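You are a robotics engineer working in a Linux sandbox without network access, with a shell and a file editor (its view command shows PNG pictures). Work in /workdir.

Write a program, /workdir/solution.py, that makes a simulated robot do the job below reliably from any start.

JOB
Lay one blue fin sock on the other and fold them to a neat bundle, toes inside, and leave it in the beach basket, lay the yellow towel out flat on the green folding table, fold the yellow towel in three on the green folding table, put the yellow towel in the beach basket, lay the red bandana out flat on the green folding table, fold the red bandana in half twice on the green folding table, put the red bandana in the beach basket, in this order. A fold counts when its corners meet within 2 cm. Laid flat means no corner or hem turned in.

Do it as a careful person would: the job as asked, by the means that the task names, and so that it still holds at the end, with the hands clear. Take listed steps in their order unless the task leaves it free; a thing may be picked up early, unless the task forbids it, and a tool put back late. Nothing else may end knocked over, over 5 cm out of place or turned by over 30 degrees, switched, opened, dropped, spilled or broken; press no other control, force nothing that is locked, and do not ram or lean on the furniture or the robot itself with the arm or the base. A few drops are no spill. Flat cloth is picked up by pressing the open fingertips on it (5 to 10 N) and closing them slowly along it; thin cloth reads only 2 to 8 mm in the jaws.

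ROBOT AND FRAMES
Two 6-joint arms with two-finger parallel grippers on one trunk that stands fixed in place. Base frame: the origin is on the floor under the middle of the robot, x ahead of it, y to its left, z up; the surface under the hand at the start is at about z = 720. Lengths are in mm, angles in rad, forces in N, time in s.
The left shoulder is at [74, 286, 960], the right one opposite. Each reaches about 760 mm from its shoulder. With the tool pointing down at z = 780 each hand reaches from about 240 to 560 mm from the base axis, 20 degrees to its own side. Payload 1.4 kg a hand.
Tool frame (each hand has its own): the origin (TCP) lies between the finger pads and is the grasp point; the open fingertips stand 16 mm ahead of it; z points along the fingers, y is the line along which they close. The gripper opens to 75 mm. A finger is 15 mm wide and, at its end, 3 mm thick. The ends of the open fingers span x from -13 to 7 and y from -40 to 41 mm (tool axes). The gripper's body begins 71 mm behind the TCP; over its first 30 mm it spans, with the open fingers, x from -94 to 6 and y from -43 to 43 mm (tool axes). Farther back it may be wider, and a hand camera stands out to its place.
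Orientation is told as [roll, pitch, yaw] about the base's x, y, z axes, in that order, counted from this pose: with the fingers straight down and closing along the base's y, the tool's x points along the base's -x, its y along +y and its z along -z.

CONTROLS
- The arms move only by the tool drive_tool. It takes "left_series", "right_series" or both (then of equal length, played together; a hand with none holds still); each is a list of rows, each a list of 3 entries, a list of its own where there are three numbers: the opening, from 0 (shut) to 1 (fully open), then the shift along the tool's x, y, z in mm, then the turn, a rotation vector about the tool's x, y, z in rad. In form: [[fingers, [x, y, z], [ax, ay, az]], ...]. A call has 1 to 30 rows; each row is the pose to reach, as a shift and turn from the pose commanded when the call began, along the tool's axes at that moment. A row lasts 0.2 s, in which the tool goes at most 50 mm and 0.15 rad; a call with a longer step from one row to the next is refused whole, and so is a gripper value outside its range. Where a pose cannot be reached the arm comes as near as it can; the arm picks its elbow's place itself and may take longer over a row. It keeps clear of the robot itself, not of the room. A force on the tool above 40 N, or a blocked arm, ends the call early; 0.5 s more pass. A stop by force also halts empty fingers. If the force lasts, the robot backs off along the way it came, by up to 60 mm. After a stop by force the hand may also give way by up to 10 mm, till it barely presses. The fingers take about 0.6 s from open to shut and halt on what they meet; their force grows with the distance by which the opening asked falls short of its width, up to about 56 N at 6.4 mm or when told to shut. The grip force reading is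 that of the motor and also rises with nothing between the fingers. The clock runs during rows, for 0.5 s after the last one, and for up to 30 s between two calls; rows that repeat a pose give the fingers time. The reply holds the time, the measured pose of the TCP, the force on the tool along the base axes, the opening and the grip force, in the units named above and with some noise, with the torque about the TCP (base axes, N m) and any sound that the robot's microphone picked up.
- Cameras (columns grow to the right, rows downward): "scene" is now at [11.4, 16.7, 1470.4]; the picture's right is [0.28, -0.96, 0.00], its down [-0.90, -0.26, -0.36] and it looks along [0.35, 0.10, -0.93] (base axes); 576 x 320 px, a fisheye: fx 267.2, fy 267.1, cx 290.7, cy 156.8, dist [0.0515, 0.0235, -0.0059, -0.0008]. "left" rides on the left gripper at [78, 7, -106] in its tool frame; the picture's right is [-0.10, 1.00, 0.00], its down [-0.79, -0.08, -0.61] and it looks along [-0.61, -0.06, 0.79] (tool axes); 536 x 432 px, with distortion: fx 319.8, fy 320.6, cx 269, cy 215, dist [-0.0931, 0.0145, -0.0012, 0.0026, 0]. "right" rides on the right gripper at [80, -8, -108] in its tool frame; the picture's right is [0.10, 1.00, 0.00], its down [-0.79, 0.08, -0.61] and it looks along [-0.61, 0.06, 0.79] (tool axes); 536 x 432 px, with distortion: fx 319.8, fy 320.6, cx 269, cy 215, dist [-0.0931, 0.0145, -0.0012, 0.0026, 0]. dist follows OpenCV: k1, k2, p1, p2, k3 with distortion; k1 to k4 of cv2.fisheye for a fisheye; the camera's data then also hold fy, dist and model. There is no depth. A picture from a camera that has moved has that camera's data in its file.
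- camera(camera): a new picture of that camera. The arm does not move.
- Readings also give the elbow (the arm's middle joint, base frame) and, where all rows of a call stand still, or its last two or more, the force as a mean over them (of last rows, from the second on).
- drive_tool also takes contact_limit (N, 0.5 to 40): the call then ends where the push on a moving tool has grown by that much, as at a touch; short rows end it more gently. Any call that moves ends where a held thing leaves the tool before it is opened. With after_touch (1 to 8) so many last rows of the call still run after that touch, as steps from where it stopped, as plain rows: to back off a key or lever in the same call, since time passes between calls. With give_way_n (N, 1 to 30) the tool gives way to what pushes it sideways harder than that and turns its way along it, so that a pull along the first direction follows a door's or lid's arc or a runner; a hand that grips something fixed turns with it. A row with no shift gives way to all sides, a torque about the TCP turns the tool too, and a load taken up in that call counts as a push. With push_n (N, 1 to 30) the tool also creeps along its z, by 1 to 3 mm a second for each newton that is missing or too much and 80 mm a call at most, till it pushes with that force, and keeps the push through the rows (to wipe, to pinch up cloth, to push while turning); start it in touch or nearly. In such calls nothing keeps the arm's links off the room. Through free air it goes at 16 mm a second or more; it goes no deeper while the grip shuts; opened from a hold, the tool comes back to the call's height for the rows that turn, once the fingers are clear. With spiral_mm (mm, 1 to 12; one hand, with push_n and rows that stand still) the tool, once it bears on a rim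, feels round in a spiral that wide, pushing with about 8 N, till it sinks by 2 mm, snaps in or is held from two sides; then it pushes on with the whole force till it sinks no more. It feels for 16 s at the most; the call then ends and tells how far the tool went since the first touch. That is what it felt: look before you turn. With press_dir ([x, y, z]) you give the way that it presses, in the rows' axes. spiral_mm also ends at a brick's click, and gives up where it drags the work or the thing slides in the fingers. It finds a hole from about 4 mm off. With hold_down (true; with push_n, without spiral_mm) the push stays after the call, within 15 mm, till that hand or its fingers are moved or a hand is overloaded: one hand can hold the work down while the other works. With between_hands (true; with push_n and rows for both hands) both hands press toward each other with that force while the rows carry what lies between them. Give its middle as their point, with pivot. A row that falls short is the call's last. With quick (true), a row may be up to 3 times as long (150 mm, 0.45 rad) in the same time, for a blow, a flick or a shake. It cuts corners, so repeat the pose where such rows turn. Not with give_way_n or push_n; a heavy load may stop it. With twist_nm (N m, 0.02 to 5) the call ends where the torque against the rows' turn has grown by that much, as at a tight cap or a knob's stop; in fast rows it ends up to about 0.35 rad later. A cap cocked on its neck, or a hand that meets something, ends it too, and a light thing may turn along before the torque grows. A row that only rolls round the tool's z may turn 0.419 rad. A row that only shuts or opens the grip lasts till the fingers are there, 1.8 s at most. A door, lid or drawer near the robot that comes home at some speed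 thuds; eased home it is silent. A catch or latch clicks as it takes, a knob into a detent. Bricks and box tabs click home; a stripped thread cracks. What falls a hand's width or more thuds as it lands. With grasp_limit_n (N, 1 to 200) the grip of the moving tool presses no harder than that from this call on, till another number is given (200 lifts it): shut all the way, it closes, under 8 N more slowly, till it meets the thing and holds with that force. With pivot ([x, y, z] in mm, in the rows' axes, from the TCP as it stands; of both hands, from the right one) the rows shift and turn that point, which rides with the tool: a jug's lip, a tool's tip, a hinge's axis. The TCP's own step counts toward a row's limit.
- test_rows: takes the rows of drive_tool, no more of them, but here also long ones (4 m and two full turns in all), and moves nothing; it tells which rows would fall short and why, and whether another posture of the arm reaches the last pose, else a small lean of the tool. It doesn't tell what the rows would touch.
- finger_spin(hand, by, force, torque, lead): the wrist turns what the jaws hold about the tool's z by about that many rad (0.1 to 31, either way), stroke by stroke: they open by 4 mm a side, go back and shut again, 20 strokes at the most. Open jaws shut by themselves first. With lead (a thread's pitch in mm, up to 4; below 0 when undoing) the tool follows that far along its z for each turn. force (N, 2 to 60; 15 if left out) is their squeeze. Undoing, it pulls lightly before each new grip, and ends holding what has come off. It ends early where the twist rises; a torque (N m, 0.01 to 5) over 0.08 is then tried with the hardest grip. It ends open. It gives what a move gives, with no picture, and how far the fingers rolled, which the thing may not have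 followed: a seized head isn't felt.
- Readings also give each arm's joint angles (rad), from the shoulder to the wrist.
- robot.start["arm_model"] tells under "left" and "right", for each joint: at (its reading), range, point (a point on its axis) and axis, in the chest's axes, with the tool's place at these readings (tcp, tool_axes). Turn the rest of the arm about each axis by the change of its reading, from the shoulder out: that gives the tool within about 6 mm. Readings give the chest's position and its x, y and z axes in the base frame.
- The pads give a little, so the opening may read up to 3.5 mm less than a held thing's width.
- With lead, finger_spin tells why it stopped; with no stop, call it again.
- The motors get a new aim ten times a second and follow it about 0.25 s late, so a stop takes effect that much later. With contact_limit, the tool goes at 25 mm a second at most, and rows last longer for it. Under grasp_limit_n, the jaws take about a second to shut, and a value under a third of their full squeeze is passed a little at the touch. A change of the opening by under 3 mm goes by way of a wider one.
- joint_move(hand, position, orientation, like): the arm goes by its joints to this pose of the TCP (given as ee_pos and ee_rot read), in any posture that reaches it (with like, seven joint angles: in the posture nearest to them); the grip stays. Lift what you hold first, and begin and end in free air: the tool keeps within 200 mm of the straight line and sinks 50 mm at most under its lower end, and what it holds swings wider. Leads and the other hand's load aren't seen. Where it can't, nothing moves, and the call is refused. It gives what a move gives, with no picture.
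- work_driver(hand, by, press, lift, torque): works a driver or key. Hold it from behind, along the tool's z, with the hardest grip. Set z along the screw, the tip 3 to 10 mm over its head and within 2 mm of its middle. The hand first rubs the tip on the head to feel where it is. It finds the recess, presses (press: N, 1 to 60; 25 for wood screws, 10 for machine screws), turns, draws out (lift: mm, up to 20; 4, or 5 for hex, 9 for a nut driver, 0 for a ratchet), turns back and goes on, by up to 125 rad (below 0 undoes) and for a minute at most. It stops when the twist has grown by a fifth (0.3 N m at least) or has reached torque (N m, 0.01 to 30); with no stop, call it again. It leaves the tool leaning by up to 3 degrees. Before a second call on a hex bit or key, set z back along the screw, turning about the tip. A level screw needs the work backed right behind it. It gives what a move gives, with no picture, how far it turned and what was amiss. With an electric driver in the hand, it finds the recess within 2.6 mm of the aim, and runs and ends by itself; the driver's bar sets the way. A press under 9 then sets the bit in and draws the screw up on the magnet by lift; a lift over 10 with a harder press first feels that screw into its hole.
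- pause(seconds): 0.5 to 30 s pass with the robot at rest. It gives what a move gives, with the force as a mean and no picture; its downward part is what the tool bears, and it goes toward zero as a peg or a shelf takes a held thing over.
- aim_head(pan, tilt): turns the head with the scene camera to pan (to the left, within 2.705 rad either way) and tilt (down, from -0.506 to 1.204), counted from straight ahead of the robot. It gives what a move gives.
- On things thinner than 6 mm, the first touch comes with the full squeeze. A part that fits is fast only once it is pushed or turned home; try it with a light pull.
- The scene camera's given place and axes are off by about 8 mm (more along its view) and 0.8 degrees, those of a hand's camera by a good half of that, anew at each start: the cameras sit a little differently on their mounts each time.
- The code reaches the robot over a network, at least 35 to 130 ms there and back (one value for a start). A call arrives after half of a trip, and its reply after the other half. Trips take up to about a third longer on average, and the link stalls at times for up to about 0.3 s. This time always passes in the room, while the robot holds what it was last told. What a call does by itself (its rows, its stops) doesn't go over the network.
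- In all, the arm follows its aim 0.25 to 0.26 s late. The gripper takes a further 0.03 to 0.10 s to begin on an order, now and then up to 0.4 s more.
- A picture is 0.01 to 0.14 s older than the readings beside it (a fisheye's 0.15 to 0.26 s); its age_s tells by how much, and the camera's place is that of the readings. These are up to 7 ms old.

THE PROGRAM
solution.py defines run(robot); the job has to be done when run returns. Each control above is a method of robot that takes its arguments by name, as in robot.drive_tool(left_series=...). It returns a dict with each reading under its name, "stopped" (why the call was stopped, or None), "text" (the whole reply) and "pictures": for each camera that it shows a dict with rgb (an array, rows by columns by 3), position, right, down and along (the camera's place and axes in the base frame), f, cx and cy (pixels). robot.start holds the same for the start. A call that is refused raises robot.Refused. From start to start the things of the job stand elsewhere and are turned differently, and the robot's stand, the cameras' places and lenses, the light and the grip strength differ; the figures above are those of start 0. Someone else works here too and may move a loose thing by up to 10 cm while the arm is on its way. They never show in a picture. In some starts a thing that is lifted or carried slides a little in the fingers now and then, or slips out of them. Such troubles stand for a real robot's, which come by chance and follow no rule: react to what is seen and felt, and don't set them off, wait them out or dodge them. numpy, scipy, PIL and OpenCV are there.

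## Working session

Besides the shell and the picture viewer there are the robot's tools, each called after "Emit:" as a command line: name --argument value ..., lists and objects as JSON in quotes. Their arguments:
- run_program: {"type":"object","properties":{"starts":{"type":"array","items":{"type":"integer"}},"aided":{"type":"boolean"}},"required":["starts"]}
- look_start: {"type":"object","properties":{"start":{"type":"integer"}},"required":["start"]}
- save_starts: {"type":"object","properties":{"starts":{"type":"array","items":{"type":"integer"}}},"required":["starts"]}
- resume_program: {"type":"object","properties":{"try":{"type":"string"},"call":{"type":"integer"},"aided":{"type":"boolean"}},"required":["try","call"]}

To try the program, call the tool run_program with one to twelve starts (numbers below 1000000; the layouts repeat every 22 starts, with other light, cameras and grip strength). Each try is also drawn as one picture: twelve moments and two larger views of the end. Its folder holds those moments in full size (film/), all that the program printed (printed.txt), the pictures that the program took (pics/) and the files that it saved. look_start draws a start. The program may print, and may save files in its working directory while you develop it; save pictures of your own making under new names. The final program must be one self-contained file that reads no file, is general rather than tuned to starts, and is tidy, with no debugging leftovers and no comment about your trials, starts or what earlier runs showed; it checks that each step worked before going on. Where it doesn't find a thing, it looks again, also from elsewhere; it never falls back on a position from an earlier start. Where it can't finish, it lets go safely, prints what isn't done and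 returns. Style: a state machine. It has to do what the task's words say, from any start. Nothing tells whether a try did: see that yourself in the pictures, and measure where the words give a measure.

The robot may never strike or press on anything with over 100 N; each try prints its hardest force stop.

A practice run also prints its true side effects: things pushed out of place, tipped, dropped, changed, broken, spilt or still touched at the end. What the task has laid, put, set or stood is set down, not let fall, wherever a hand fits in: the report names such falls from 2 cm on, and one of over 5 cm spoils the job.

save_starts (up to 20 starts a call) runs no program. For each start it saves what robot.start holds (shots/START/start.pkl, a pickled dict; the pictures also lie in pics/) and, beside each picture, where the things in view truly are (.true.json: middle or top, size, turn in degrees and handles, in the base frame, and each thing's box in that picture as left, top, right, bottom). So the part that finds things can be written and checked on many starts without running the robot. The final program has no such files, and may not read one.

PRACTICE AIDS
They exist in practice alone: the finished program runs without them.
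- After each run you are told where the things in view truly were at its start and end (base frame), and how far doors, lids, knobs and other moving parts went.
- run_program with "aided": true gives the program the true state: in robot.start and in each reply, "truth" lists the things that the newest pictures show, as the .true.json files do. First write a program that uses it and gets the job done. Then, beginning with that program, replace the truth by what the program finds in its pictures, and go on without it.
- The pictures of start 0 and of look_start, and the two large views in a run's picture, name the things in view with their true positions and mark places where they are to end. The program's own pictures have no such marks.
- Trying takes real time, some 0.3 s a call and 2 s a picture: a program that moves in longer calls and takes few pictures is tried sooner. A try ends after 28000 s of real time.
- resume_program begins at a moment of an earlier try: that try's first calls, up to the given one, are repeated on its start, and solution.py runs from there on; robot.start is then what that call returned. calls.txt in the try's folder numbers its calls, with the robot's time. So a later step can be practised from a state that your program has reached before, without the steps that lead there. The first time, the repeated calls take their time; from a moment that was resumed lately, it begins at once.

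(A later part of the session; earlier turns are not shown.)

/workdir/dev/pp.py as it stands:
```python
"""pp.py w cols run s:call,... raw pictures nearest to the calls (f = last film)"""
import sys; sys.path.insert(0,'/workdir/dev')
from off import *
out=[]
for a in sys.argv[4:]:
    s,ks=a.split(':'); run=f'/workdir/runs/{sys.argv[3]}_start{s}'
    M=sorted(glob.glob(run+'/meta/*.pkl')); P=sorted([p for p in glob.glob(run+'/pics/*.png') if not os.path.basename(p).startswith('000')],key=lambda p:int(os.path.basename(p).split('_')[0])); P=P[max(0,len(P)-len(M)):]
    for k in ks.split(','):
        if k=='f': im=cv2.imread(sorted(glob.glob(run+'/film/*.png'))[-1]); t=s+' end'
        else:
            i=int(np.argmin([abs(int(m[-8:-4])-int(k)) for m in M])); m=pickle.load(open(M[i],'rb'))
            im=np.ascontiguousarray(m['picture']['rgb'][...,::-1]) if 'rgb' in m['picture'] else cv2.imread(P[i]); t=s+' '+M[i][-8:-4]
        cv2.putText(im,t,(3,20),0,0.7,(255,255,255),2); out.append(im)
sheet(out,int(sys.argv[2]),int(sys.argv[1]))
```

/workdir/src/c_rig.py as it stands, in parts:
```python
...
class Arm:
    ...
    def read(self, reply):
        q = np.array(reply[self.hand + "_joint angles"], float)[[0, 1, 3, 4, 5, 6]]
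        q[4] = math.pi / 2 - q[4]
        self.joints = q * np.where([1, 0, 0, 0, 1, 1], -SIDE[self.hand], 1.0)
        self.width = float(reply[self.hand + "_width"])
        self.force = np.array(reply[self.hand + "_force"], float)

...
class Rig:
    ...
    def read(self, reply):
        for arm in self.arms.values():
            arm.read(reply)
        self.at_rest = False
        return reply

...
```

```bash
cd /workdir; for s in 2 12 20 0 8; do echo "== $s"; F=full W=200 dev/ev 087 $s "PINCH|FOLDED|SETBACK|\] fold " | grep -A7 "] fold " | grep -v '^--'; done; cat src/g_cloth.py | sed -n 1,175p
```

```text
== 2
[176] fold 0 0.14
[184] PINCH 0 0.04 [[287 208] -0.52 0.5 1.3 1.0 #0:29 [280 -180] 0.35 0.5 2.0 2.2 #3:17]
[222] FOLDED T [[-315 226 1] [-33 410 1] [14 7 5] [-5 15 5]] top 33
[255] PINCH 0 0.04 [[355 157] 0.0 0.0 2.2 2.1 #1:8 [349 -163] -0.0 0.0 1.8 1.8 #0:18]
[275] fold 0 0
[284] PINCH 0 0.04 [[238 196] -0.52 0.7 1.9 1.9 #1:6 [251 -190] 0.52 0.7 1.1 1.1 #0:34]
[291] PINCH 6 0.10 [[244 -187] 0.52 0.7 1.7 1.7 #0:8]
[329] FOLDED T [[-3 11 19] [-3 405 16] [1 414 5] [1 3 3]] top 19
[356] fold 1 0.40
[364] PINCH 3 0.05 [[621 98] -0.35 0.5 2.4 2.4 #0:18 [620 -93] 0.35 0.5 7.0 2.6 #0:122]
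== 12
[110] fold 0 0.14
[118] PINCH 0 0.04 [[275 172] -0.35 0.5 2.3 2.3 #1:6 [290 -216] 0.52 0.5 0.0 0.0 #0:27]
[125] PINCH 6 0.10 [[290 -214] 0.52 0.5 0.0 0.0 #0:32]
[132] PINCH 10 0.17 [[290 -211] 0.52 0.5 0.2 0.2 #0:34]
[139] PINCH 18 0 [[292 -206] 0.52 0.5 0.1 0.1 #0:50]
[140] SETBACK the pinch missed the bandana
[154] fold 0 0.29
[162] PINCH 0 0.04 [[269 187] -0.52 0.5 2.0 2.0 #1:7 [278 -204] 0.35 0.5 0.2 0.2 #0:28]
[169] PINCH 6 0.10 [[277 -204] 0.35 0.5 0.4 0.3 #0:28]
[176] PINCH 10 0.17 [[278 -201] 0.35 0.6 0.0 0.0 #0:32]
[183] PINCH 18 0 [[281 -198] 0.35 0.5 0.1 0.1 #0:42]
[184] SETBACK the pinch missed the bandana
[197] fold 0 0.48
[205] PINCH 0 0.04 [[282 196] -0.17 0.4 1.7 1.7 #1:4 [290 -203] 0.17 0.4 0.0 0.0 #0:29]
[212] PINCH 6 0.10 [[290 -203] 0.17 0.4 1.1 0.0 #0:29]
[219] PINCH 10 0.17 [[291 -199] 0.17 0.4 0.0 0.0 #0:18]
[226] PINCH 18 0 [[293 -196] 0.17 0.4 1.3 1.2 #0:49]
[264] FOLDED T [[-309 176 1] [-2 400 18] [11 408 7] [-17 -2 1]] top 31
[290] PINCH 0 0.04 [[407 -34] -0.0 0.0 1.7 1.7 #0:4 [649 -191] 0.0 0.5 2.3 2.3 #3:42]
[318] fold 0 0.38
[326] PINCH 0 0.04 [[270 173] -0.17 0.5 2.0 2.1 #0:16 [300 -211] 0.35 0.5 2.3 2.3 #3:4]
[364] FOLDED T [[-28 390 1] [-76 404 1] [1 7 3] [-6 8 17]] top 18
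[388] fold 1 0.48
[396] PINCH 3 0.05 [[639 90] -0.35 0.6 2.0 2.0 #2:6 [643 -91] 0.0 0.6 2.6 2.6 #2:125]
[436] FOLDED T [[-33 -14 2] [-11 16 1] [-14 26 13] [-6 14 1]] top 28
== 20
[118] fold 0 0.21
[126] PINCH 0 0.04 [[257 197] -0.17 0.5 2.3 2.3 #3:8 [269 -192] 0.52 0.5 0.0 0.0 #2:32]
[133] PINCH 6 0.10 [[265 -188] 0.52 0.5 0.0 0.0 #2:35]
[140] PINCH 10 0.17 [[263 -185] 0.52 0.7 0.1 0.1 #2:38]
[147] PINCH 18 0 [[265 -179] 0.52 0.5 0.0 0.0 #2:54]
[148] SETBACK the pinch missed the bandana
[161] fold 0 0.34
[169] PINCH 0 0.04 [[274 191] -0.35 0.5 2.1 2.1 #3:4 [287 -198] 0.35 0.5 0.1 0.1 #2:32]
[176] PINCH 6 0.10 [[283 -192] 0.35 0.5 0.2 0.2 #2:37]
[183] PINCH 10 0.17 [[283 -191] 0.35 0.5 0.2 0.2 #2:40]
[190] PINCH 18 0 [[284 -188] 0.35 0.5 2.1 2.1 #2:15]
[228] FOLDED T [[-12 408 2] [-5 -4 1] [12 8 16] [-15 400 15]] top 17
[254] fold 1 0.40
[262] PINCH 3 0.05 [[636 77] -0.17 0.6 1.9 1.9 #2:25 [626 -103] 0.17 0.5 3.1 3.0 #2:130]
[276] PINCH 6 0.07 [[637 78] -0.17 0.6 1.9 1.9 #2:13]
[289] PINCH 12 0.04 [[639 75] -0.17 0.6 2.4 2.0 #2:16]
[302] PINCH 6 0.10 [[645 81] -0.17 0.6 1.7 1.7 #2:12]
[315] PINCH 12 0.15 [[644 76] -0.17 0.6 0.9 0.8 #2:6]
[322] SETBACK the pinch missed the bandana
[337] fold 1 0.40
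[345] PINCH 3 0.05 [[633 84] -0.35 0.6 3.1 1.9 #2:27 [623 -95] 0.35 0.5 2.5 2.5 #2:110]
[385] FOLDED T [[-15 -1 5] [-152 193 12] [22 30 2] [-22 6 16]] top 33
[431] PINCH 0 0.04 [[401 -93] 0.0 0.0 2.6 2.6 #1:28]
== 0
[94] fold 0 0.14
[102] PINCH 0 0.04 [[279 199] -0.52 0.5 2.6 2.6 #3:11 [263 -179] 0.35 0.5 2.4 2.1 #2:6]
[116] SETBACK a move fell short: stopped in row 1 right hand: the held thing left the tool; the commanded pose is now the measured one
[131] fold 0 0.29
[139] PINCH 0 0.04 [[267 191] -0.35 0.5 2.0 2.0 #3:9 [263 -194] 0.35 0.5 2.1 1.9 #2:6]
[177] FOLDED T [[-9 417 1] [-16 18 1] [6 13 17] [-7 414 18]] top 18
[202] fold 1 0.38
[210] PINCH 3 0.05 [[634 84] -0.17 0.6 3.4 3.3 #0:118 [631 -92] 0.17 0.6 2.2 2.3 #0:9]
[250] FOLDED T [[-18 171 11] [-29 183 1] [-21 205 2] [-13 196 3]] top 32
[275] PINCH 0 0.04 [[412 109] 0.0 0.0 7.1 6.8 #1:220]
[297] PINCH 0 0.04 [[556 401] -0.0 0.0 2.4 2.1 #0:127]
[312] PINCH 0 0.04 [[419 -30] 0.0 0.0 1.9 1.9 #3:81]
[330] PINCH 0 0.04 [[436 146] -0.0 0.0 1.7 2.0 #2:11 [427 -214] 0.0 0.0 2.5 2.4 #3:9]
== 8
[111] fold 0 0.21
[119] PINCH 0 0.04 [[263 192] -0.52 0.5 2.5 2.5 #1:3 [257 -195] 0.17 0.5 0.0 0.0 #0:29]
[126] PINCH 6 0.10 [[255 -195] 0.17 0.6 1.3 1.1 #0:11]
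[129] SETBACK a move fell short: stopped in row 4 right hand: the held thing left the tool; the commanded pose is now the measured one
[144] fold 0 0.34
[153] PINCH 0 0.04 [[275 181] -0.35 0.5 2.1 2.3 #1:6 [290 -201] 0.35 0.5 1.8 0.4 #0:3]
[160] PINCH 6 0.10 [[283 -200] 0.35 0.5 0.0 0.0 #0:15]
[168] PINCH 10 0.17 [[283 -199] 0.35 0.5 0.0 0.0 #0:39]
[175] PINCH 18 0 [[285 -194] 0.35 0.5 2.3 2.3 #0:20]
[213] FOLDED T [[27 12 2] [-10 411 18] [-9 409 1] [7 -4 1]] top 18
[239] PINCH 0 0.04 [[575 -213] 0.0 0.2 2.3 2.3 #3:152]
[257] PINCH 0 0.04 [[332 77] 0.0 0.0 1.8 1.9 #1:34 [311 -250] 0.0 0.0 2.5 2.5 #3:94]
# ---------------------------------------------------------------- towel and bandana: seeing

class Crease:
    """One fold of a cloth.

    It runs turned by so much from the fold before, and is made toward this heading, the cloth's middle lying at x.
    The cloth lies in so many layers before, and has this size along and across afterward.
    The play is by how much a side may then fall short, and exceed that size along and across.
    """

    def __init__(self, turn, toward, x, layers, size, play):
        self.turn, self.toward, self.x, self.layers, self.size, self.play = turn, toward, x, layers, size, play


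class Fabric:
    """A kind of cloth: its colour, thickness and size, how deep a pinch must go at a corner, and its folds."""

    def __init__(self, name, colour, thickness, sides, bite, creases=()):
        self.name, self.colour, self.thickness, self.sides, self.bite = name, colour, thickness, sides, bite
        self.creases = creases


SOCKS = Fabric("sock", "blue", 5.0, (85.0, 390.0), 40.0)
TOWEL = Fabric("towel", "yellow", 5.0, (295.0, 497.0), 38.0,
               (Crease(math.pi, math.pi, 490.0, 1, (170.0, 300.0), (-22, 13, 18)),))
BANDANA = Fabric("bandana", "red", 2.0, (416.0, 416.0), 33.0,
                 (Crease(0.0, 0.0, 478.0, 1, (210.0, 418.0), (-20, 5.5, 10)),
                  Crease(math.pi / 2, math.pi, 430.0, 2, (210.0, 210.0), (-15, 5, 5))))


class Quad:
    """A flat or folded cloth as a four-sided shape, told along that one of its axes which lies nearest to a hint.

    Its corners run counter-clockwise from the back right one, and are fitted to the straight sides that meet there.
    """

    def __init__(self, patch, hint, bite=0.0):
        box = Rect.around(patch.outline)
        self.patch, self.way = patch, max([*box.axes, *-box.axes], key=lambda axis: axis @ hint)
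        points = np.roll(box.corners(), -np.argmin(box.corners() @ (self.way + perp(self.way))), 0)
        self.corners = [HemCorner(points[i], unit([points[i - 1] - points[i], points[i - 3] - points[i]]), bite) for i in range(4)]
        for corner in self.corners:
            point = corner.sighted([patch])
            corner.point = (corner.point if point is None else point) + 4 * corner.inward
        self.points = np.array([corner.point for corner in self.corners])
        self.sides = dist(self.points, np.roll(self.points, -1, 0))

    def excess(self, size):
        """By how much each side is longer than in a rectangle of this size, along and across."""
        return self.sides - np.tile(size, 2)

    def matches(self, crease):
        """Whether the shape is what this fold leaves if it is neat."""
        excess = self.excess(crease.size)
        return (crease.play[0] < excess.min() and excess[::2].max() < crease.play[1] and excess[1::2].max() < crease.play[2]
                and self.nicks().max() < 24 and self.dent() < 19)

    def nicks(self):
        """How far the cloth stays back from each corner."""
        return np.array([((self.patch.outline - corner.point) @ corner.inward).min() for corner in self.corners])

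    def dent(self):
        """How far the sides sink in between the corners."""
        ring = self.patch.outline[self.patch.real & (dist(self.patch.outline[:, None], self.points).min(1) > 45)]
        inward = perp(unit(np.roll(self.points, -1, 0) - self.points))
        return ((ring[:, None] - self.points) * inward).sum(-1).min(1).max(initial=0.0)


class Hold:
    """A place on a cloth's outline to pick it up by, and how much it is worth: most at a corner of its own."""

    def __init__(self, index, spot, worth):
        self.index, self.spot, self.point, self.worth = index, spot, spot.point, worth


class Sheet:
    """A cloth as it lies: which parts of its outline are its own hems and corners rather than folds."""

    def __init__(self, patch, fabric):
        self.patch, self.fabric = patch, fabric
        image = patch.chart.image
        self.pale = image.min(-1) / (image.max(-1) + 0.05)
        hems = self.beside_border() if fabric is BANDANA else self.square_to_stripes()
        self.hems = ndimage.uniform_filter1d(hems, 7, mode="wrap")
        self.tree = cKDTree(patch.outline)
        self.corners = [(corner, self.freedom(corner)) for corner in patch.corners()]

    def inside(self, layer, depths):
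        """A layer's values at these depths inside each point of the outline."""
        patch = self.patch
        normals = unit(ndimage.gaussian_filter1d(patch.normals, 3, axis=0, mode="wrap"))
        cells = patch.chart.cells(patch.outline[:, None] - normals[:, None] * np.asarray(depths)[:, None])
        return ndimage.map_coordinates(layer, [cells[..., 1], cells[..., 0]], order=1)

    def beside_border(self):
        pale = self.inside(self.pale, np.arange(5.0, 33.0))
        ridge = (pale[:, 7:-7] - np.maximum(pale[:, :-14], pale[:, 14:])).max(1)
        return np.clip((ndimage.uniform_filter1d(ridge, 7, mode="wrap") - 0.05) / 0.1, 0, 1)

    def square_to_stripes(self):
        patch, step = self.patch, self.patch.chart.step
        rows, cols = np.gradient(cv2.GaussianBlur(self.pale, (0, 0), 2 / step), step)
        slope = (cols + 1j * rows) * shrunk(patch.mask, 9 / step)
        grain = slope**4 / (abs(slope)**2 + 1e-9)
        real, imag, power = (self.inside(cv2.GaussianBlur(np.float32(layer), (0, 0), 22 / step), [25.0])[:, 0]
                             for layer in (grain.real, grain.imag, abs(grain)))
        normals = unit(ndimage.gaussian_filter1d(patch.normals, 4, axis=0, mode="wrap")) @ [1, 1j]
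        agreement = ((real + 1j * imag) / normals**4).real / (power + 1e-5)
        return np.clip((agreement - 0.35) / 0.4, 0, 1)

    def freedom(self, corner):
        """How sure it is that this is one of the cloth's own corners, lying free."""
        index = self.tree.query(corner.point)[1]
        legs = [self.hems[(index + way * np.arange(10, 26)) % len(self.hems)].mean() for way in (1, -1)]
        return float(corner.squareness()**0.4 * (0.1 + 0.9 * min(legs))**0.7 * (0.2 + 0.8 * max(legs)))

    def holds(self):
        patch, bite = self.patch, self.fabric.bite
        found = [Hold(self.tree.query(corner.point)[1], Spot(corner.point, corner.inward, bite, pointed=True), 0.2 + freedom)
                 for corner, freedom in self.corners]
        bend = (np.roll(patch.normals, 8, 0) * np.roll(patch.normals, -8, 0)).sum(1)
        for i in range(0, len(patch.outline), 8):
            if patch.real[i] and bend[i] > 0.75 and all(dist(c.point, patch.outline[i]) > 30 for c, _ in self.corners):
                inward = -patch.normals.take(range(i - 5, i + 6), 0, mode="wrap").mean(0)
                found.append(Hold(i, Spot(patch.outline[i], inward, bite - 3), 0.1 + 0.35 * self.hems[i]))
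        return found

    def hem_between(self, first, second):
        """How sure it is that one and the same hem runs between two places of the outline."""
        ring, count = self.patch.outline, len(self.hems)
        if (second - first) % count > count / 2:
            first, second = second, first
        run = np.arange(first, first + (second - first) % count + 1) % count
        detour = len(run) * Patch.SPACING / dist(ring[first], ring[second])
        return self.hems[run[8:-8]].mean()**2 * np.clip((1.16 - detour) / 0.1, 0, 1)

    def landed_free(self, x, length):
        """Whether two free corners, and a hem between them, lie further than this length from x."""
        ends = [self.tree.query(corner.point)[1] for corner, freedom in self.corners
                if freedom > 0.5 and abs(corner.point[0] - x) > length]
        return any(self.hem_between(*pair) > 0.3 for pair in itertools.combinations(ends, 2)
                   if dist(*self.patch.outline[list(pair)]) > 170)

    def openness(self):
        return self.patch.area / math.prod(self.fabric.sides)

    def promise(self, a, b):
        """How open the cloth is likely to hang from these two holds."""
        span, short, long = dist(a.point, b.point), *self.fabric.sides
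        if span < 170:
            return 0.0
        hem = self.hem_between(a.index, b.index)
        reach = np.clip((span / short - 0.35) / 0.5, 0, 1) * min(span / long, 1.0)**(0.7 * (1 - hem))
        return a.worth * b.worth * reach * (0.5 if span > 1.06 * long else 0.7 + 2.5 * hem)

    def quad(self):
        """The cloth's shape, told along its longer axis and away from the robot."""
        box = Rect.around(self.patch.outline)
        axis = box.axes[int(box.size[1] > box.size[0] + 80)]
        return Quad(self.patch, axis * math.copysign(1.0, axis[0]), self.fabric.bite)

    def flaws(self):
        """By how many mm the cloth's sides, and its corners, fail to lie as in a full rectangle."""
        quad = self.quad()
        note("FLAT", quad.excess(self.fabric.sides[::-1]).round(), quad.nicks().round(), quad.dent(), true_state(self.fabric.colour, quad.points))  # dbg
        ends = self.tree.query(quad.points)[1]
        tucked = self.fabric is BANDANA and min(map(self.hem_between, ends, np.roll(ends, 1))) < 0.25
        note("  hems", np.array(list(map(self.hem_between, ends, np.roll(ends, 1)))))  # dbg
        return max(abs(quad.excess(self.fabric.sides[::-1])).max() - 14, quad.dent() - 11) + 20 * tucked, quad.nicks().max() - 11
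```

```bash
cd /workdir; F=full W=200 dev/ev 087 12 "." | awk -F'[][]' '$2>=111 && $2<=139' | grep -v "\] l \[" | head -60; F=full W=200 dev/ev 087 20 "." | awk -F'[][]' '$2>=119 && $2<=133'; python3 dev/pp.py 400 4 087 12:114,121,128,135,158,165,208,222 20:122,129,136,143
```

```text
[111] r [284.37 -208.4 780 1.85 0.5 0 70 ] off [3 -0 3] F [0.5 -0.1 0.1] w 69.80
[113] closer left [274.8 189.8] [-3.14 -3.74]
[114] closer right [283.13 -225.94] [5.53 -7.96]
[115] r [289.91 -216.36 732 1.85 0.5 -0.04 45 ] off [1 -0 2] F [-0.2 -0.3 -0.1] w 45.10
[116] r [280.82 -221.02 714.95 1.85 0.49 -0.01 45 ] off [2 2 2] F [-0.3 0.2 -0.3] w 45.10
[116] pinch {left: [273 174 722] [1  0.2 7.8] -5 right: [283 -219 717] [-0.3 0.2 -0.3] -5}
[117] r [302.43 -214.76 714.95 1.85 0.49 -0.01 0 ] off [-3 -1 1] F [-0.3 -0.5 2.2] w 0
[117] width {left: 2.3 right: 0.0}
[118] r [311.52 -210.09 734 1.85 0.5 -0.04 0 ] off [-1 -3 -2] F [-0.5 0.6 0.1] w 0
[118] PINCH 0 0.04 [[275 172] -0.35 0.5 2.3 2.3 #1:6 [290 -216] 0.52 0.5 0.0 0.0 #0:27]
[119] r [289.91 -216.36 780 1.85 0.5 -0.04 70 ] off [1 0 -1] F [0.4 0 0 ] w 70
[121] closer right [288.66 -233.9 ] [-1.14 -1.25]
[122] r [290.04 -214.12 732 1.85 0.5 -0.1 51 ] off [2 -0 2] F [-1 -0.1 0.1] w 50.40
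[123] r [277.36 -218.93 714.73 1.84 0.49 -0.06 51 ] off [2 1 2] F [0 0.3 0.3] w 50.40
[123] pinch {right: [280 -217 716] [0  0.3 0.3] -5}
[124] r [301.85 -211.83 714.73 1.84 0.49 -0.06 0 ] off [-2 -0 1] F [-1.1 -1 1.5] w 0
[124] width {right: 0.0}
[125] r [314.53 -207.02 734 1.85 0.5 -0.1 0 ] off [-1 0 -1] F [1.7 -0.2 -1 ] w 0
[125] PINCH 6 0.10 [[290 -214] 0.52 0.5 0.0 0.0 #0:32]
[126] r [290.04 -214.12 780 1.85 0.5 -0.1 70 ] off [1 0 -1] F [0.4 -0.3 -1 ] w 70.40
[128] closer right [287.52 -235.15] [-0.41 0.73]
[129] r [290.48 -211.07 732 1.85 0.5 -0.17 55 ] off [2 -0 2] F [-1.3 -0.6 0.9] w 54.50
[130] r [275.12 -216.57 714.19 1.84 0.49 -0.12 55 ] off [8 4 4] F [-0.6 -0.3 7 ] w 54.20
[130] pinch {right: [283 -213 718] [-0.6 -0.3 7 ] -6}
[131] r [301.53 -208.91 714.19 1.84 0.49 -0.12 0 ] off [-29 -7 -0] F [-4.5 -1.9 11.1] w 0.20
[131] width {right: 0.2}
[132] r [316.89 -203.41 734 1.85 0.5 -0.17 0 ] off [-3 -1 -2] F [1.1 0.2 -1.3] w 0.20
[132] PINCH 10 0.17 [[290 -211] 0.52 0.5 0.2 0.2 #0:34]
[133] r [290.48 -211.07 780 1.85 0.5 -0.17 70 ] off [2 1 -0] F [1.3 0.2 0.4] w 69.90
[135] closer right [287.11 -234.43] [-0.11 0.62]
[136] r [292.06 -205.78 732 1.85 0.5 0 63 ] off [1 1 2] F [-0.2 0.5 1.7] w 62.70
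[137] r [283.02 -211.9 714.78 1.85 0.49 0.03 63 ] off [3 2 2] F [-1.1 0.3 3.2] w 62.70
[137] pinch {right: [286 -210 717] [-1.1 0.3 3.2] -5}
[138] r [313.27 -203.13 714.78 1.85 0.49 0.03 0 ] off [-3 0 2] F [-1.4 -1.1 2.4] w 0.10
[138] width {right: 0.1}
[139] r [322.32 -197.01 734 1.85 0.5 0 0 ] off [-1 -1 -2] F [0.4 -0.1 -1 ] w 0.10
[139] PINCH 18 0 [[292 -206] 0.52 0.5 0.1 0.1 #0:50]
[119] l [262.41 192.34 780 -2.15 0.5 0 70 ] off [-1 -1 0] F [0.4 -0.4 0.7] w 69.90
[119] r [267.63 -191.19 780 1.86 0.5 0 70 ] off [4 1 3] F [0.2 0.1 0.1] w 70.20
[121] closer left [257.2 202.62] [-5.62 4.35]
[122] closer right [266.54 -208.74] [1.18 -0.81]
[123] l [256.79 196.69 732 -2.15 0.5 0.04 45 ] off [1 -2 0] F [0.4 -0.6 -0.1] w 45.40
[123] r [268.8 -192 732 1.86 0.5 -0.04 45 ] off [1 2 1] F [0.3 0.7 0.2] w 45.20
[124] l [249.69 203.24 716.09 -2.15 0.49 0.01 45 ] off [6 -6 6] F [0.5 0.5 10.2] w 45.30
[124] r [258.35 -199.49 715.39 1.85 0.48 -0.01 45 ] off [3 1 2] F [-1.9 0.3 2.8] w 45.20
[124] pinch {left: [255 197 722] [0.5 0.5 10.2] -4 right: [261 -198 717] [-1.9 0.3 2.8] -5}
[125] l [268.49 190.88 716.09 -2.15 0.49 0.01 0 ] off [-4 -2 6] F [-0.2 2.1 8.5] w 2.30
[125] r [279.91 -193.03 715.39 1.85 0.48 -0.01 0 ] off [-3 0 3] F [-0.3 -0.2 2.6] w 0
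[125] width {left: 2.3 right: 0.0}
[126] l [275.59 184.33 734 -2.15 0.5 0.04 0 ] off [-2 -1 -2] F [-0.1 -0.2 -0.7] w 2.30
[126] r [290.36 -185.55 734 1.86 0.5 -0.04 0 ] off [1 -1 -2] F [1.3 0.3 -0.5] w 0
[126] PINCH 0 0.04 [[257 197] -0.17 0.5 2.3 2.3 #3:8 [269 -192] 0.52 0.5 0.0 0.0 #2:32]
[127] r [268.8 -192 780 1.86 0.5 -0.04 70 ] off [1 -0 -2] F [0.5 -0.8 -0.7] w 70.10
[129] closer right [267.71 -209.55] [-5.22 0.16]
[130] r [264.83 -188.34 732 1.86 0.5 -0.1 51 ] off [2 -0 1] F [-0.6 -1.6 1.1] w 50.80
[131] r [251.9 -194.86 715.1 1.85 0.48 -0.06 51 ] off [5 3 3] F [0.3 -0.2 3.3] w 51.30
[131] pinch {right: [257 -192 718] [0.3 -0.2 3.3] -5}
[132] r [276.33 -187.54 715.1 1.85 0.48 -0.06 0 ] off [-5 0 2] F [-2.3 0.1 5.1] w 0
[132] width {right: 0.0}
[133] r [289.25 -181.02 734 1.86 0.5 -0.1 0 ] off [-1 -1 -2] F [-1.4 -0.2 0.4] w 0
[133] PINCH 6 0.10 [[265 -188] 0.52 0.5 0.0 0.0 #2:35]
```

View /workdir/tmp/a.png

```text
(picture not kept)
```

```bash
cd /workdir; grep -n "class Spot" -A135 src/e_plan.py; grep -n "def pressing" -A22 src/*.py; grep -n "def holds" -A8 src/c_rig.py
```

```text
12:class Spot:
13-    """A place to pinch: one finger comes down so deep inside the cloth's outline, the other a gap further out."""
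14-
15-    YAWS = 24
16-    SQUEEZE = FULL_SQUEEZE
17-    # The grips that came to nothing since the last one that worked.
18-    balked = []
19-
20-    def __init__(self, point, inward, depth, slack=0.55, pointed=False, gap=None):
21-        self.point, self.inward, self.depth = np.array(point, float), unit(inward), depth
22-        self.slack, self.pointed = slack, pointed
23-        self.gap = gap or depth + 12.0
24-
25-    def shifted(self, by):
26-        spot = copy.copy(self)
27-        spot.point = self.point + by
28-        return spot
29-
30-    def carried(self, pivot, goal, turn):
31-        """This spot once the cloth's point at the pivot has come to the goal, and the cloth has turned."""
32-        spot = copy.copy(self)
33-        spot.point, spot.inward = goal + turned(self.point - pivot, turn), turned(self.inward, turn)
34-        return spot
35-
36-    def sighted(self, patches):
37-        """Where this spot lies on outlines seen anew; None if it is not there."""
38-        seen = [corner.point for patch in patches for corner in patch.corners()
39-                if self.pointed and corner.inward @ self.inward > 0.7 and dist(corner.point, self.point) < 30]
40-        seen = seen or [point for patch in patches for point in patch.outline[patch.real] if dist(point, self.point) < 35]
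41-        return min(seen, key=lambda point: dist(point, self.point), default=None)
42-
43-    def closing(self, pose):
44-        """The way from the outer to the inner finger of a hand in this pose."""
45-        across = perp(direction(pose[YAW]))
46-        return across * np.sign(across @ self.inward)
47-
48-    def pose(self, like, deeper=0.0, dip=0.0):
49-        """The pinch's pose for a hand that is turned like this one, rolled by dip onto its outer finger."""
50-        gap, closing = min(JAW, self.gap + deeper), self.closing(like)
51-        pose = altered(like, self.point + (self.depth + deeper) * self.inward - gap / 2 * closing, gap=gap)
52-        pose[ROLL] += dip * (closing @ perp(direction(pose[YAW])))
53-        return pose
54-
55-    def options(self, hand, tilts=(0.0,)):
56-        """The poses with which this hand can pinch here, each with its awkwardness, handiest first."""
57-        if dist(self.point, ARM_BASE[hand]) > 670:
58-            return []
59-        bearing, found = outward(hand, self.point), []
60-        for angle in np.linspace(0, 2 * math.pi, self.YAWS, endpoint=False):
61-            off = abs(wrap(angle, math.pi))
62-            twist = wrap(heading(perp(self.inward)) + angle - bearing)
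63-            if off > self.slack or abs(twist) > MAX_TWIST:
64-                continue
65-            upright = self.pose([0, 0, TABLE_Z, bearing + twist, 0, 0, 0])
66-            for tilt in tilts:
67-                pose = stance(hand, upright[:2], 0, upright[YAW], tilt, upright[GAP], PINCH_TILT)
68-                if pose is not None and within_reach(hand, altered(pose, height=HOVER), 6.0):
69-                    failures = sum(grip.resembles(hand, pose) for grip in self.balked)
70-                    found.append((off**2 + 0.1 * abs(twist) + 0.5 * abs(pose[TILT]) + 0.5 * failures, pose))
71-        return sorted(found, key=lambda option: option[0])
72-
73-
74-class HemCorner(Spot):
75-    """The place where two straight sides of a flat cloth meet, whatever the shape of its very tip."""
76-
77-    YAWS = 36
78-
79-    def __init__(self, point, sides, depth, gap=None):
80-        super().__init__(point, sides[0] + sides[1], depth, slack=0.55, gap=gap)
81-        self.sides = sides
82-
83-    def sighted(self, patches):
84-        ring = seen_outlines(patches) - self.point
85-        shifts = []
86-        for along, inward in (self.sides, self.sides[::-1]):
87-            beside = ring[(abs(ring @ along - 60) < 40) & (abs(ring @ inward) < np.minimum(30, ring @ along - 5))]
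88-            if len(beside) >= 6:
89-                shifts.append(np.median(beside @ inward) * inward)
90-        return self.point + sum(shifts) if shifts else None
91-
92-
93-class Flank(Spot):
94-    """A place on a flat cloth's side, to be pinched with both fingers on the cloth, closing along that side."""
95-
96-    INSET = 22.0
97-    # The ridge is raised gently, so that the cloth is not forced over a fingertip.
98-    SQUEEZE = 14.0
99-
100-    def __init__(self, point, along, across):
101-        super().__init__(point, along, 0.0, gap=50.0)
102-        self.across = across
103-
104-    def pose(self, like, deeper=0.0, dip=0.0):
105-        return altered(like, self.point + self.INSET * self.across, gap=self.gap + deeper)
106-
107-    def sighted(self, patches):
108-        ring = seen_outlines(patches) - self.point
109-        beside = ring[(abs(ring @ self.inward) < 50) & (abs(ring @ self.across) < 30)]
110-        return self.point + np.median(beside @ self.across) * self.across if len(beside) >= 6 else None
111-
112-
113-class Bulk(Spot):
114-    """A place well inside a cloth, to be gripped with both fingers on it."""
115-
116-    def __init__(self, point, across, slack, gap=JAW):
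117-        super().__init__(point, across, gap / 2, slack, gap=gap)
118-
119-    def pose(self, like, deeper=0.0, dip=0.0):
120-        return altered(like, self.point, gap=min(JAW, self.gap + deeper))
121-
122-    def sighted(self, patches):
123-        return self.point if any(dist(patch.cells(), self.point).min() < 10 for patch in patches) else None
124-
125-
126-class Grip:
127-    """How a hand is to pinch a spot, and by how much it is to turn before it lets go again."""
128-
129-    def __init__(self, hand, spot, pose, cost, turn=0.0):
130-        self.hand, self.spot, self.pose, self.cost, self.turn = hand, spot, pose, cost, turn
131-        self.balls = np.array([pose_balls(hand, altered(pose, height=height)) for height in (0, HOVER)])
132-
133-    def resembles(self, hand, pose):
134-        return hand == self.hand and dist(pose[:2], self.pose[:2]) < 35 and abs(pose[YAW] - self.pose[YAW]) < 0.15
135-
136-
137-def one_hand_grip(spot, hands=HANDS):
138-    """The handiest way to pinch a spot; None if it is out of reach."""
139-    grips = [Grip(hand, spot, pose, cost + dist(pose[:2], ARM_BASE[hand]) / 1000)
140-             for hand in hands for cost, pose in spot.options(hand)]
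141-    return min(grips, key=lambda grip: grip.cost, default=None)
142-
143-
144-def two_hand_grips(first, second, finish):
145-    """The ways to pinch two spots at once, handiest first, each as {hand: Grip}.
146-
147-    finish(left spot, right spot) tells where each hand is to let go and by how much it turns till then.
src/a_geometry.py:225:def pressing(hand, pose, force):
src/a_geometry.py-226-    """The pose to command so that the soft joints press the fingertips straight down where they stand in this one."""
src/a_geometry.py-227-    def tip_frame(q):
src/a_geometry.py-228-        chain, axes = arm_frames(hand, q)
src/a_geometry.py-229-        return chain[4] + axes @ TCP_TO_TIP, axes
src/a_geometry.py-230-
src/a_geometry.py-231-    q = solve_arm(hand, pose)[0]
src/a_geometry.py-232-    levers = np.array([tip_frame(q + 1e-4 * step)[0][2] - tip_frame(q)[0][2] for step in np.eye(6)]) / 1e-4
src/a_geometry.py-233-    tip, axes = tip_frame(q - force * levers / JOINT_STIFFNESS)
src/a_geometry.py-234-    yaw, tilt, roll = tool_angles(axes)
src/a_geometry.py-235-    return np.array([*tip, pose[YAW] + wrap(yaw - pose[YAW]), tilt, roll, pose[GAP]])
src/a_geometry.py-236-
src/a_geometry.py-237-
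src/a_geometry.py-238-def lean_of(pose):
src/a_geometry.py-239-    return turned(pose[TILT:GAP], pose[YAW])
src/a_geometry.py-240-
src/a_geometry.py-241-
src/a_geometry.py-242-def altered(pose, xy=None, height=None, gap=None, rise=0.0):
src/a_geometry.py-243-    pose = np.array(pose, float)
src/a_geometry.py-244-    if xy is not None:
src/a_geometry.py-245-        pose[:2] = xy
src/a_geometry.py-246-    if height is not None:
src/a_geometry.py-247-        pose[Z] = TABLE_Z + height
47:    def holds(self):
48-        return self.pose[GAP] < 1 and self.width > (EMPTIED if self.slipped else EMPTY)
49-
50-    def resync(self, gap=None):
51-        """Takes the measured pose for the commanded one."""
52-        chain, axes = arm_frames(self.hand, self.joints)
53-        self.sent = chain[4], axes
54-        self.pose = np.array([*self.tip(), *tool_angles(self.frame()[1]), self.width if gap is None else gap])
55-        self.pose[YAW] = self.joints[0] + wrap(self.pose[YAW] - self.joints[0])
```

```bash
cd /workdir; cat > tmp/pf.py <<'E'
import re,glob,numpy as np
R=[]
for f in glob.glob('runs/08[0-7]_start*/full.txt'):
    L=open(f).read().split('\n'); last={}
    for i,l in enumerate(L):
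        if '] pinch {' in l:
            last={}
            for m in re.finditer(r"(left|right)'?: \(?(?:array\()?\[([^\]]*)\]\)?,? (?:array\()?\[([^\]]*)\]\)?,? (-?\d+)",l):
                last[m.group(1)]=[np.array(m.group(k).replace(',',' ').split(),float) for k in (2,3)]+[float(m.group(4))]
        elif 'width {' in l and last:
            kind=next((x.split('PINCH')[1].split()[0] for x in L[i:i+8] if 'PINCH' in x),'')
            for m in re.finditer(r"(left|right)'?: ([\d.]+)",l):
                if m.group(1) in last:
                    p,F,z=last[m.group(1)]; R.append((kind,F[2],float(m.group(2)),p[2]-720-z,p[0],z))
for k in set(r[0] for r in R):
    A=np.array([r[1:] for r in R if r[0]==k]); print(k,len(A))
    for lo,hi in ((-5,2),(2,3.5),(3.5,5),(5,6.5),(6.5,8),(8,10),(10,12),(12,15),(15,50)):
        s=A[(A[:,0]>=lo)&(A[:,0]<hi)]
        if len(s): print('  F',lo,hi,len(s),'miss',(s[:,1]<0.75).sum(),'thin',((s[:,1]>=0.75)&(s[:,1]<1.45)).sum(),'x',s[:,3].mean().round(),'held up',s[:,2].mean().round(1))
E
python3 tmp/pf.py; sed -n 1,200p src/c_rig.py
```

```text
 2
  F 6.5 8 2 miss 0 thin 0 x 408.0 held up 15.5
sock 22
  F 2 3.5 1 miss 0 thin 0 x 245.0 held up 3.0
  F 3.5 5 1 miss 0 thin 0 x 242.0 held up 3.0
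  F 5 6.5 5 miss 0 thin 0 x 466.0 held up 17.6
  F 6.5 8 7 miss 0 thin 0 x 426.0 held up 20.3
  F 8 10 6 miss 0 thin 0 x 349.0 held up 20.5
  F 10 12 2 miss 0 thin 0 x 240.0 held up 14.0
towel 229
  F 2 3.5 1 miss 0 thin 0 x 259.0 held up 4.0
  F 3.5 5 12 miss 0 thin 0 x 322.0 held up 6.7
  F 5 6.5 36 miss 0 thin 0 x 397.0 held up 14.1
  F 6.5 8 73 miss 1 thin 2 x 445.0 held up 20.8
  F 8 10 65 miss 2 thin 0 x 427.0 held up 23.1
  F 10 12 20 miss 1 thin 0 x 360.0 held up 17.8
  F 12 15 12 miss 1 thin 0 x 325.0 held up 17.0
  F 15 50 10 miss 2 thin 0 x 306.0 held up 21.1
bandana 439
  F -5 2 18 miss 11 thin 2 x 276.0 held up 1.9
  F 2 3.5 18 miss 9 thin 0 x 297.0 held up 3.8
  F 3.5 5 33 miss 7 thin 0 x 317.0 held up 7.1
  F 5 6.5 61 miss 8 thin 0 x 374.0 held up 12.8
  F 6.5 8 132 miss 10 thin 4 x 475.0 held up 23.0
  F 8 10 137 miss 14 thin 4 x 463.0 held up 25.1
  F 10 12 27 miss 3 thin 0 x 344.0 held up 15.2
  F 12 15 11 miss 2 thin 0 x 253.0 held up 9.1
  F 15 50 2 miss 2 thin 0 x 262.0 held up 11.5
# ---------------------------------------------------------------- the robot

ROW_TIME = 0.2
HEAD_TILT = 1.1
# What shut jaws read at most when they caught nothing, and after a cloth has slipped out of them.
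EMPTY, EMPTIED = 0.75, 1.45
FULL_SQUEEZE = 200.0
# Leans of the fingers, away from the arm's base and toward the robot, that may bring a pose into reach; least first.
EASINGS = sorted(itertools.product(0.02 * np.arange(-30, 60), (0.0, 0.05, 0.1, 0.2)), key=lambda lean: abs(lean[0]) + 4 * lean[1])


class Slid(Setback):
    """A move was stopped because some cloth left the fingers, though they still hold some."""


def true_frame(hand, joints, errors):
    """The TCP and tool axes of an arm with these errors: six joint offsets (mrad), a base shift (mm)."""
    chain, axes = arm_frames(hand, joints + errors[:6] / 1000)
    return chain[4] + errors[6:], axes


class Arm:
    """What is known of one arm: its command, its readings and its calibration."""

    def __init__(self, hand, reply):
        self.hand = hand
        self.errors = np.zeros(9)
        self.anchored, self.slipped, self.squeeze = False, False, FULL_SQUEEZE
        self.read(reply)
        self.resync()

    def read(self, reply):
        q = np.array(reply[self.hand + "_joint angles"], float)[[0, 1, 3, 4, 5, 6]]
        q[4] = math.pi / 2 - q[4]
        self.joints = q * np.where([1, 0, 0, 0, 1, 1], -SIDE[self.hand], 1.0)
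        self.width = float(reply[self.hand + "_width"])
        self.force = np.array(reply[self.hand + "_force"], float)

    def frame(self):
        """The true TCP and tool axes, as far as they are known."""
        return true_frame(self.hand, self.joints, self.errors)

    def tip(self):
        tcp, axes = self.frame()
        return tcp + axes @ TCP_TO_TIP

    def holds(self):
        return self.pose[GAP] < 1 and self.width > (EMPTIED if self.slipped else EMPTY)

    def resync(self, gap=None):
        """Takes the measured pose for the commanded one."""
        chain, axes = arm_frames(self.hand, self.joints)
        self.sent = chain[4], axes
        self.pose = np.array([*self.tip(), *tool_angles(self.frame()[1]), self.width if gap is None else gap])
        self.pose[YAW] = self.joints[0] + wrap(self.pose[YAW] - self.joints[0])

    def joints_for(self, pose):
        return solve_arm(self.hand, pose - np.r_[self.errors[6:], np.zeros(4)])[0] - self.errors[:6] / 1000

    def command_for(self, pose):
        """The TCP and tool axes to command so that the hand truly takes this pose."""
        chain, axes = arm_frames(self.hand, self.joints_for(pose))
        return chain[4], axes

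    def leaned_into_reach(self, pose):
        """The pose, turned and tilted as little as is needed to keep the arm off its limits."""
        pose, twist = altered(pose), self.joints_for(pose)[5]
        pose[YAW] += twist - np.clip(twist, -2.0, 2.0)
        for change, back in EASINGS:
            trial = leaned(self.hand, pose, change)
            trial[TILT:GAP] += back * direction(math.pi - pose[YAW])
            q = self.joints_for(trial)
            if q[2] > ELBOW_CRANK + 0.4 and abs(q[3]) < 1.5 and plate_gap(self.hand, q) > 8:
                return trial
        raise Setback(f"the {self.hand} arm cannot reach {np.round(pose[:3])}")

    def row_for(self, pose):
        (origin, start), (tcp, axes) = self.sent, self.command_for(pose)
        return [float(np.clip(pose[GAP], 0.0, JAW) / JAW), (start.T @ (tcp - origin)).tolist(),
                Rotation.from_matrix(start.T @ axes).as_rotvec().tolist()]


def hand_view(view, hand, joints, errors, mount):
    """A hand camera's view, put where an arm with these errors really holds it."""
    (read, read_axes), (true, true_axes) = arm_frames(hand, joints), true_frame(hand, joints, errors)
    view = view.remounted(mount)
    turn = true_axes @ read_axes.T
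    view.origin, view.axes = true + turn @ (view.origin - read[4]), turn @ view.axes
    return view


class Rig:
    """Moves the arms by poses of the base frame and takes calibrated pictures."""

    def __init__(self, robot):
        self.robot = robot
        self.arms = {hand: Arm(hand, robot.start) for hand in HANDS}
        self.mounts = {name: np.zeros(6) for name in ("scene",) + HANDS}
        self.table_colours = {name: np.array([90.0, 132.0, 112.0]) for name in self.mounts}
        self.pan, self.clashes, self.at_rest = None, 0, False

    def pose(self, hand):
        return self.arms[hand].pose.copy()

    def read(self, reply):
        for arm in self.arms.values():
            arm.read(reply)
        self.at_rest = False
        return reply

    def rest(self):
        """Lets the robot come to rest, since a picture taken straight after a move still shows it on its way."""
        if not self.at_rest:
            self.read(self.robot.pause(seconds=0.5))
            self.at_rest = True

    def move(self, paths, speed=210.0, turn_rate=0.6, quick=False):
        """Takes the hands through their lists of poses together, starting and stopping gently."""
        if any(path is None or any(pose is None for pose in path) for path in paths.values()):
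            raise Setback("a part of the way is out of reach")
        paths = {hand: np.atleast_2d(np.array(path, float)) for hand, path in paths.items()}
        legs = max(len(path) for path in paths.values())
        paths = {hand: np.vstack([self.pose(hand), path] + [path[-1]] * (legs - len(path)))
                 for hand, path in paths.items()}
        steps = np.array([np.diff(path, axis=0) for path in paths.values()])
        spans = np.maximum.reduce([np.linalg.norm(steps[..., :3], axis=-1) / speed,
                                   np.linalg.norm(steps[..., YAW:GAP], axis=-1) / turn_rate,
                                   abs(steps[..., GAP]) / min(speed, 110.0)]).max(0)
        clock = np.r_[0, np.cumsum(np.maximum(spans, 1e-3))]
        count = math.ceil(clock[-1] / ROW_TIME)
        limit = 3.0 if quick else 1.0
        while True:
            pace = np.r_[0.5, np.ones(count - 1), 0.5] if count > 1 else np.ones(1)
            times = clock[-1] * np.cumsum(pace) / pace.sum()
            poses = {hand: [self.arms[hand].leaned_into_reach(np.array([np.interp(t, clock, c) for c in path.T]))
                            for t in times] for hand, path in paths.items()}
            excess = max(max(self.step_sizes(hand, poses[hand])) for hand in poses) / limit
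            if excess < 1:
                break
            if count > 150:
                raise Setback("the way is not smooth enough to follow")
            count = math.ceil(count * min(excess, 1.5))
        for part in np.array_split(np.arange(len(times)), math.ceil(len(times) / 30)):
            try:
                self.play({hand: [poses[hand][i] for i in part] for hand in poses}, quick=quick)
            except Slid:
                lags = sum(dist(np.array(poses[hand])[part, :3], self.pose(hand)[:3]) for hand in poses)
                rest = {hand: poses[hand][part[lags.argmin()]:] for hand in poses}
                return self.move(rest, speed, turn_rate, quick)

    def sweep(self, paths):
        """Takes the hands swiftly through their poses, one to a row wherever a row goes so far."""
        steps = np.max([self.step_sizes(hand, path) for hand, path in paths.items()], axis=0)
        marks = np.concatenate([i + np.linspace(0, 1, math.ceil(step / 2.95) + 1)[1:] for i, step in enumerate(steps)])
        note("sweep", steps, level=2)  # dbg
        self.play({hand: list(np.transpose([np.interp(marks, range(len(path) + 1), column)
                                            for column in np.vstack([self.pose(hand), path]).T]))
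                   for hand, path in paths.items()}, quick=True)

    def step_sizes(self, hand, poses):
        """The steps to and between these poses, as shares of what one row may take."""
        arm = self.arms[hand]
        frames = [arm.sent] + [arm.command_for(pose) for pose in poses]
        return [max(dist(a[0], b[0]) / 49.0, np.linalg.norm(cv2.Rodrigues(a[1].T @ b[1])[0]) / 0.14)
                for a, b in zip(frames, frames[1:])]

    def play(self, poses, quick=False, squeeze=FULL_SQUEEZE):
        rows = {hand + "_series": [self.arms[hand].row_for(pose) for pose in poses[hand]] for hand in poses}
        options = {"quick": True} if quick else {}
        if any(self.arms[hand].squeeze != squeeze for hand in poses):
            options["grasp_limit_n"] = squeeze
        try:
            reply = self.read(self.robot.drive_tool(**rows, **options))
        except self.robot.Refused as refusal:
            raise Setback(f"a move was refused: {refusal}") from None
        trouble = reply["stopped"] or ("out of reach" if "out of reach" in reply["text"] else None)
        for hand, path in poses.items():
            arm = self.arms[hand]
            arm.pose, arm.sent, arm.squeeze = path[-1], arm.command_for(path[-1]), squeeze
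            if trouble:
                arm.resync(path[-1][GAP])
                arm.anchored = False
                arm.slipped |= "left the tool" in trouble and f"{hand} hand" in trouble
            arm.slipped &= path[-1][GAP] < 1
            note("   ", hand[0], np.round(path[-1], 2), "off", np.round(arm.tip() - path[-1][:3]), "F", arm.force, "w", arm.width, level=2)  # dbg
        self.clashes += "the other arm" in reply["text"]
        if trouble and "left the tool" in trouble and all(self.arms[hand].holds() for hand in poses):
            raise Slid("the cloth slid in the fingers")
        arrived = all(dist(self.arms[hand].tip(), path[-1][:3]) < 28 for hand, path in poses.items())
        if trouble and not (arrived and ("blocked" in trouble or "out of reach" in trouble)):
            raise Setback(f"a move fell short: {trouble}")

    def anchor(self, hand):
        """Commands the present pose outright, since rows only ever count from the last command."""
        arm = self.arms[hand]
        if not arm.anchored:
            tcp, axes = arm.sent
            angles = Rotation.from_matrix(axes @ FINGERS_DOWN).as_euler("xyz")
            try:
                self.read(self.robot.joint_move(hand=hand, position=tcp.tolist(), orientation=angles.tolist()))
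```

```bash
cd /workdir; for s in 14 7 4 20 0; do ls runs/087_start$s/meta | tr -d '.pkl' | awk -v s=$s '{n=$1+0} (s==14&&n>=238&&n<=259)||(s==7&&n>=258&&n<=279)||(s==4&&n>=243&&n<=257)||(s==20&&n>=382&&n<=411)||(s==0&&n>=247&&n<=268){printf "%d ",n}'; echo; done; python3 dev/pp.py 400 4 087 14:240,241,247,254 7:260,261,267,274 20:384,385,391,398 0:249,250,256,263
```

```text
240 241 248 255 258 259 
260 261 268 275 278 279 
245 246 256 257 
384 385 392 399 402 405 408 411 
249 250 256 263 267 268 
```

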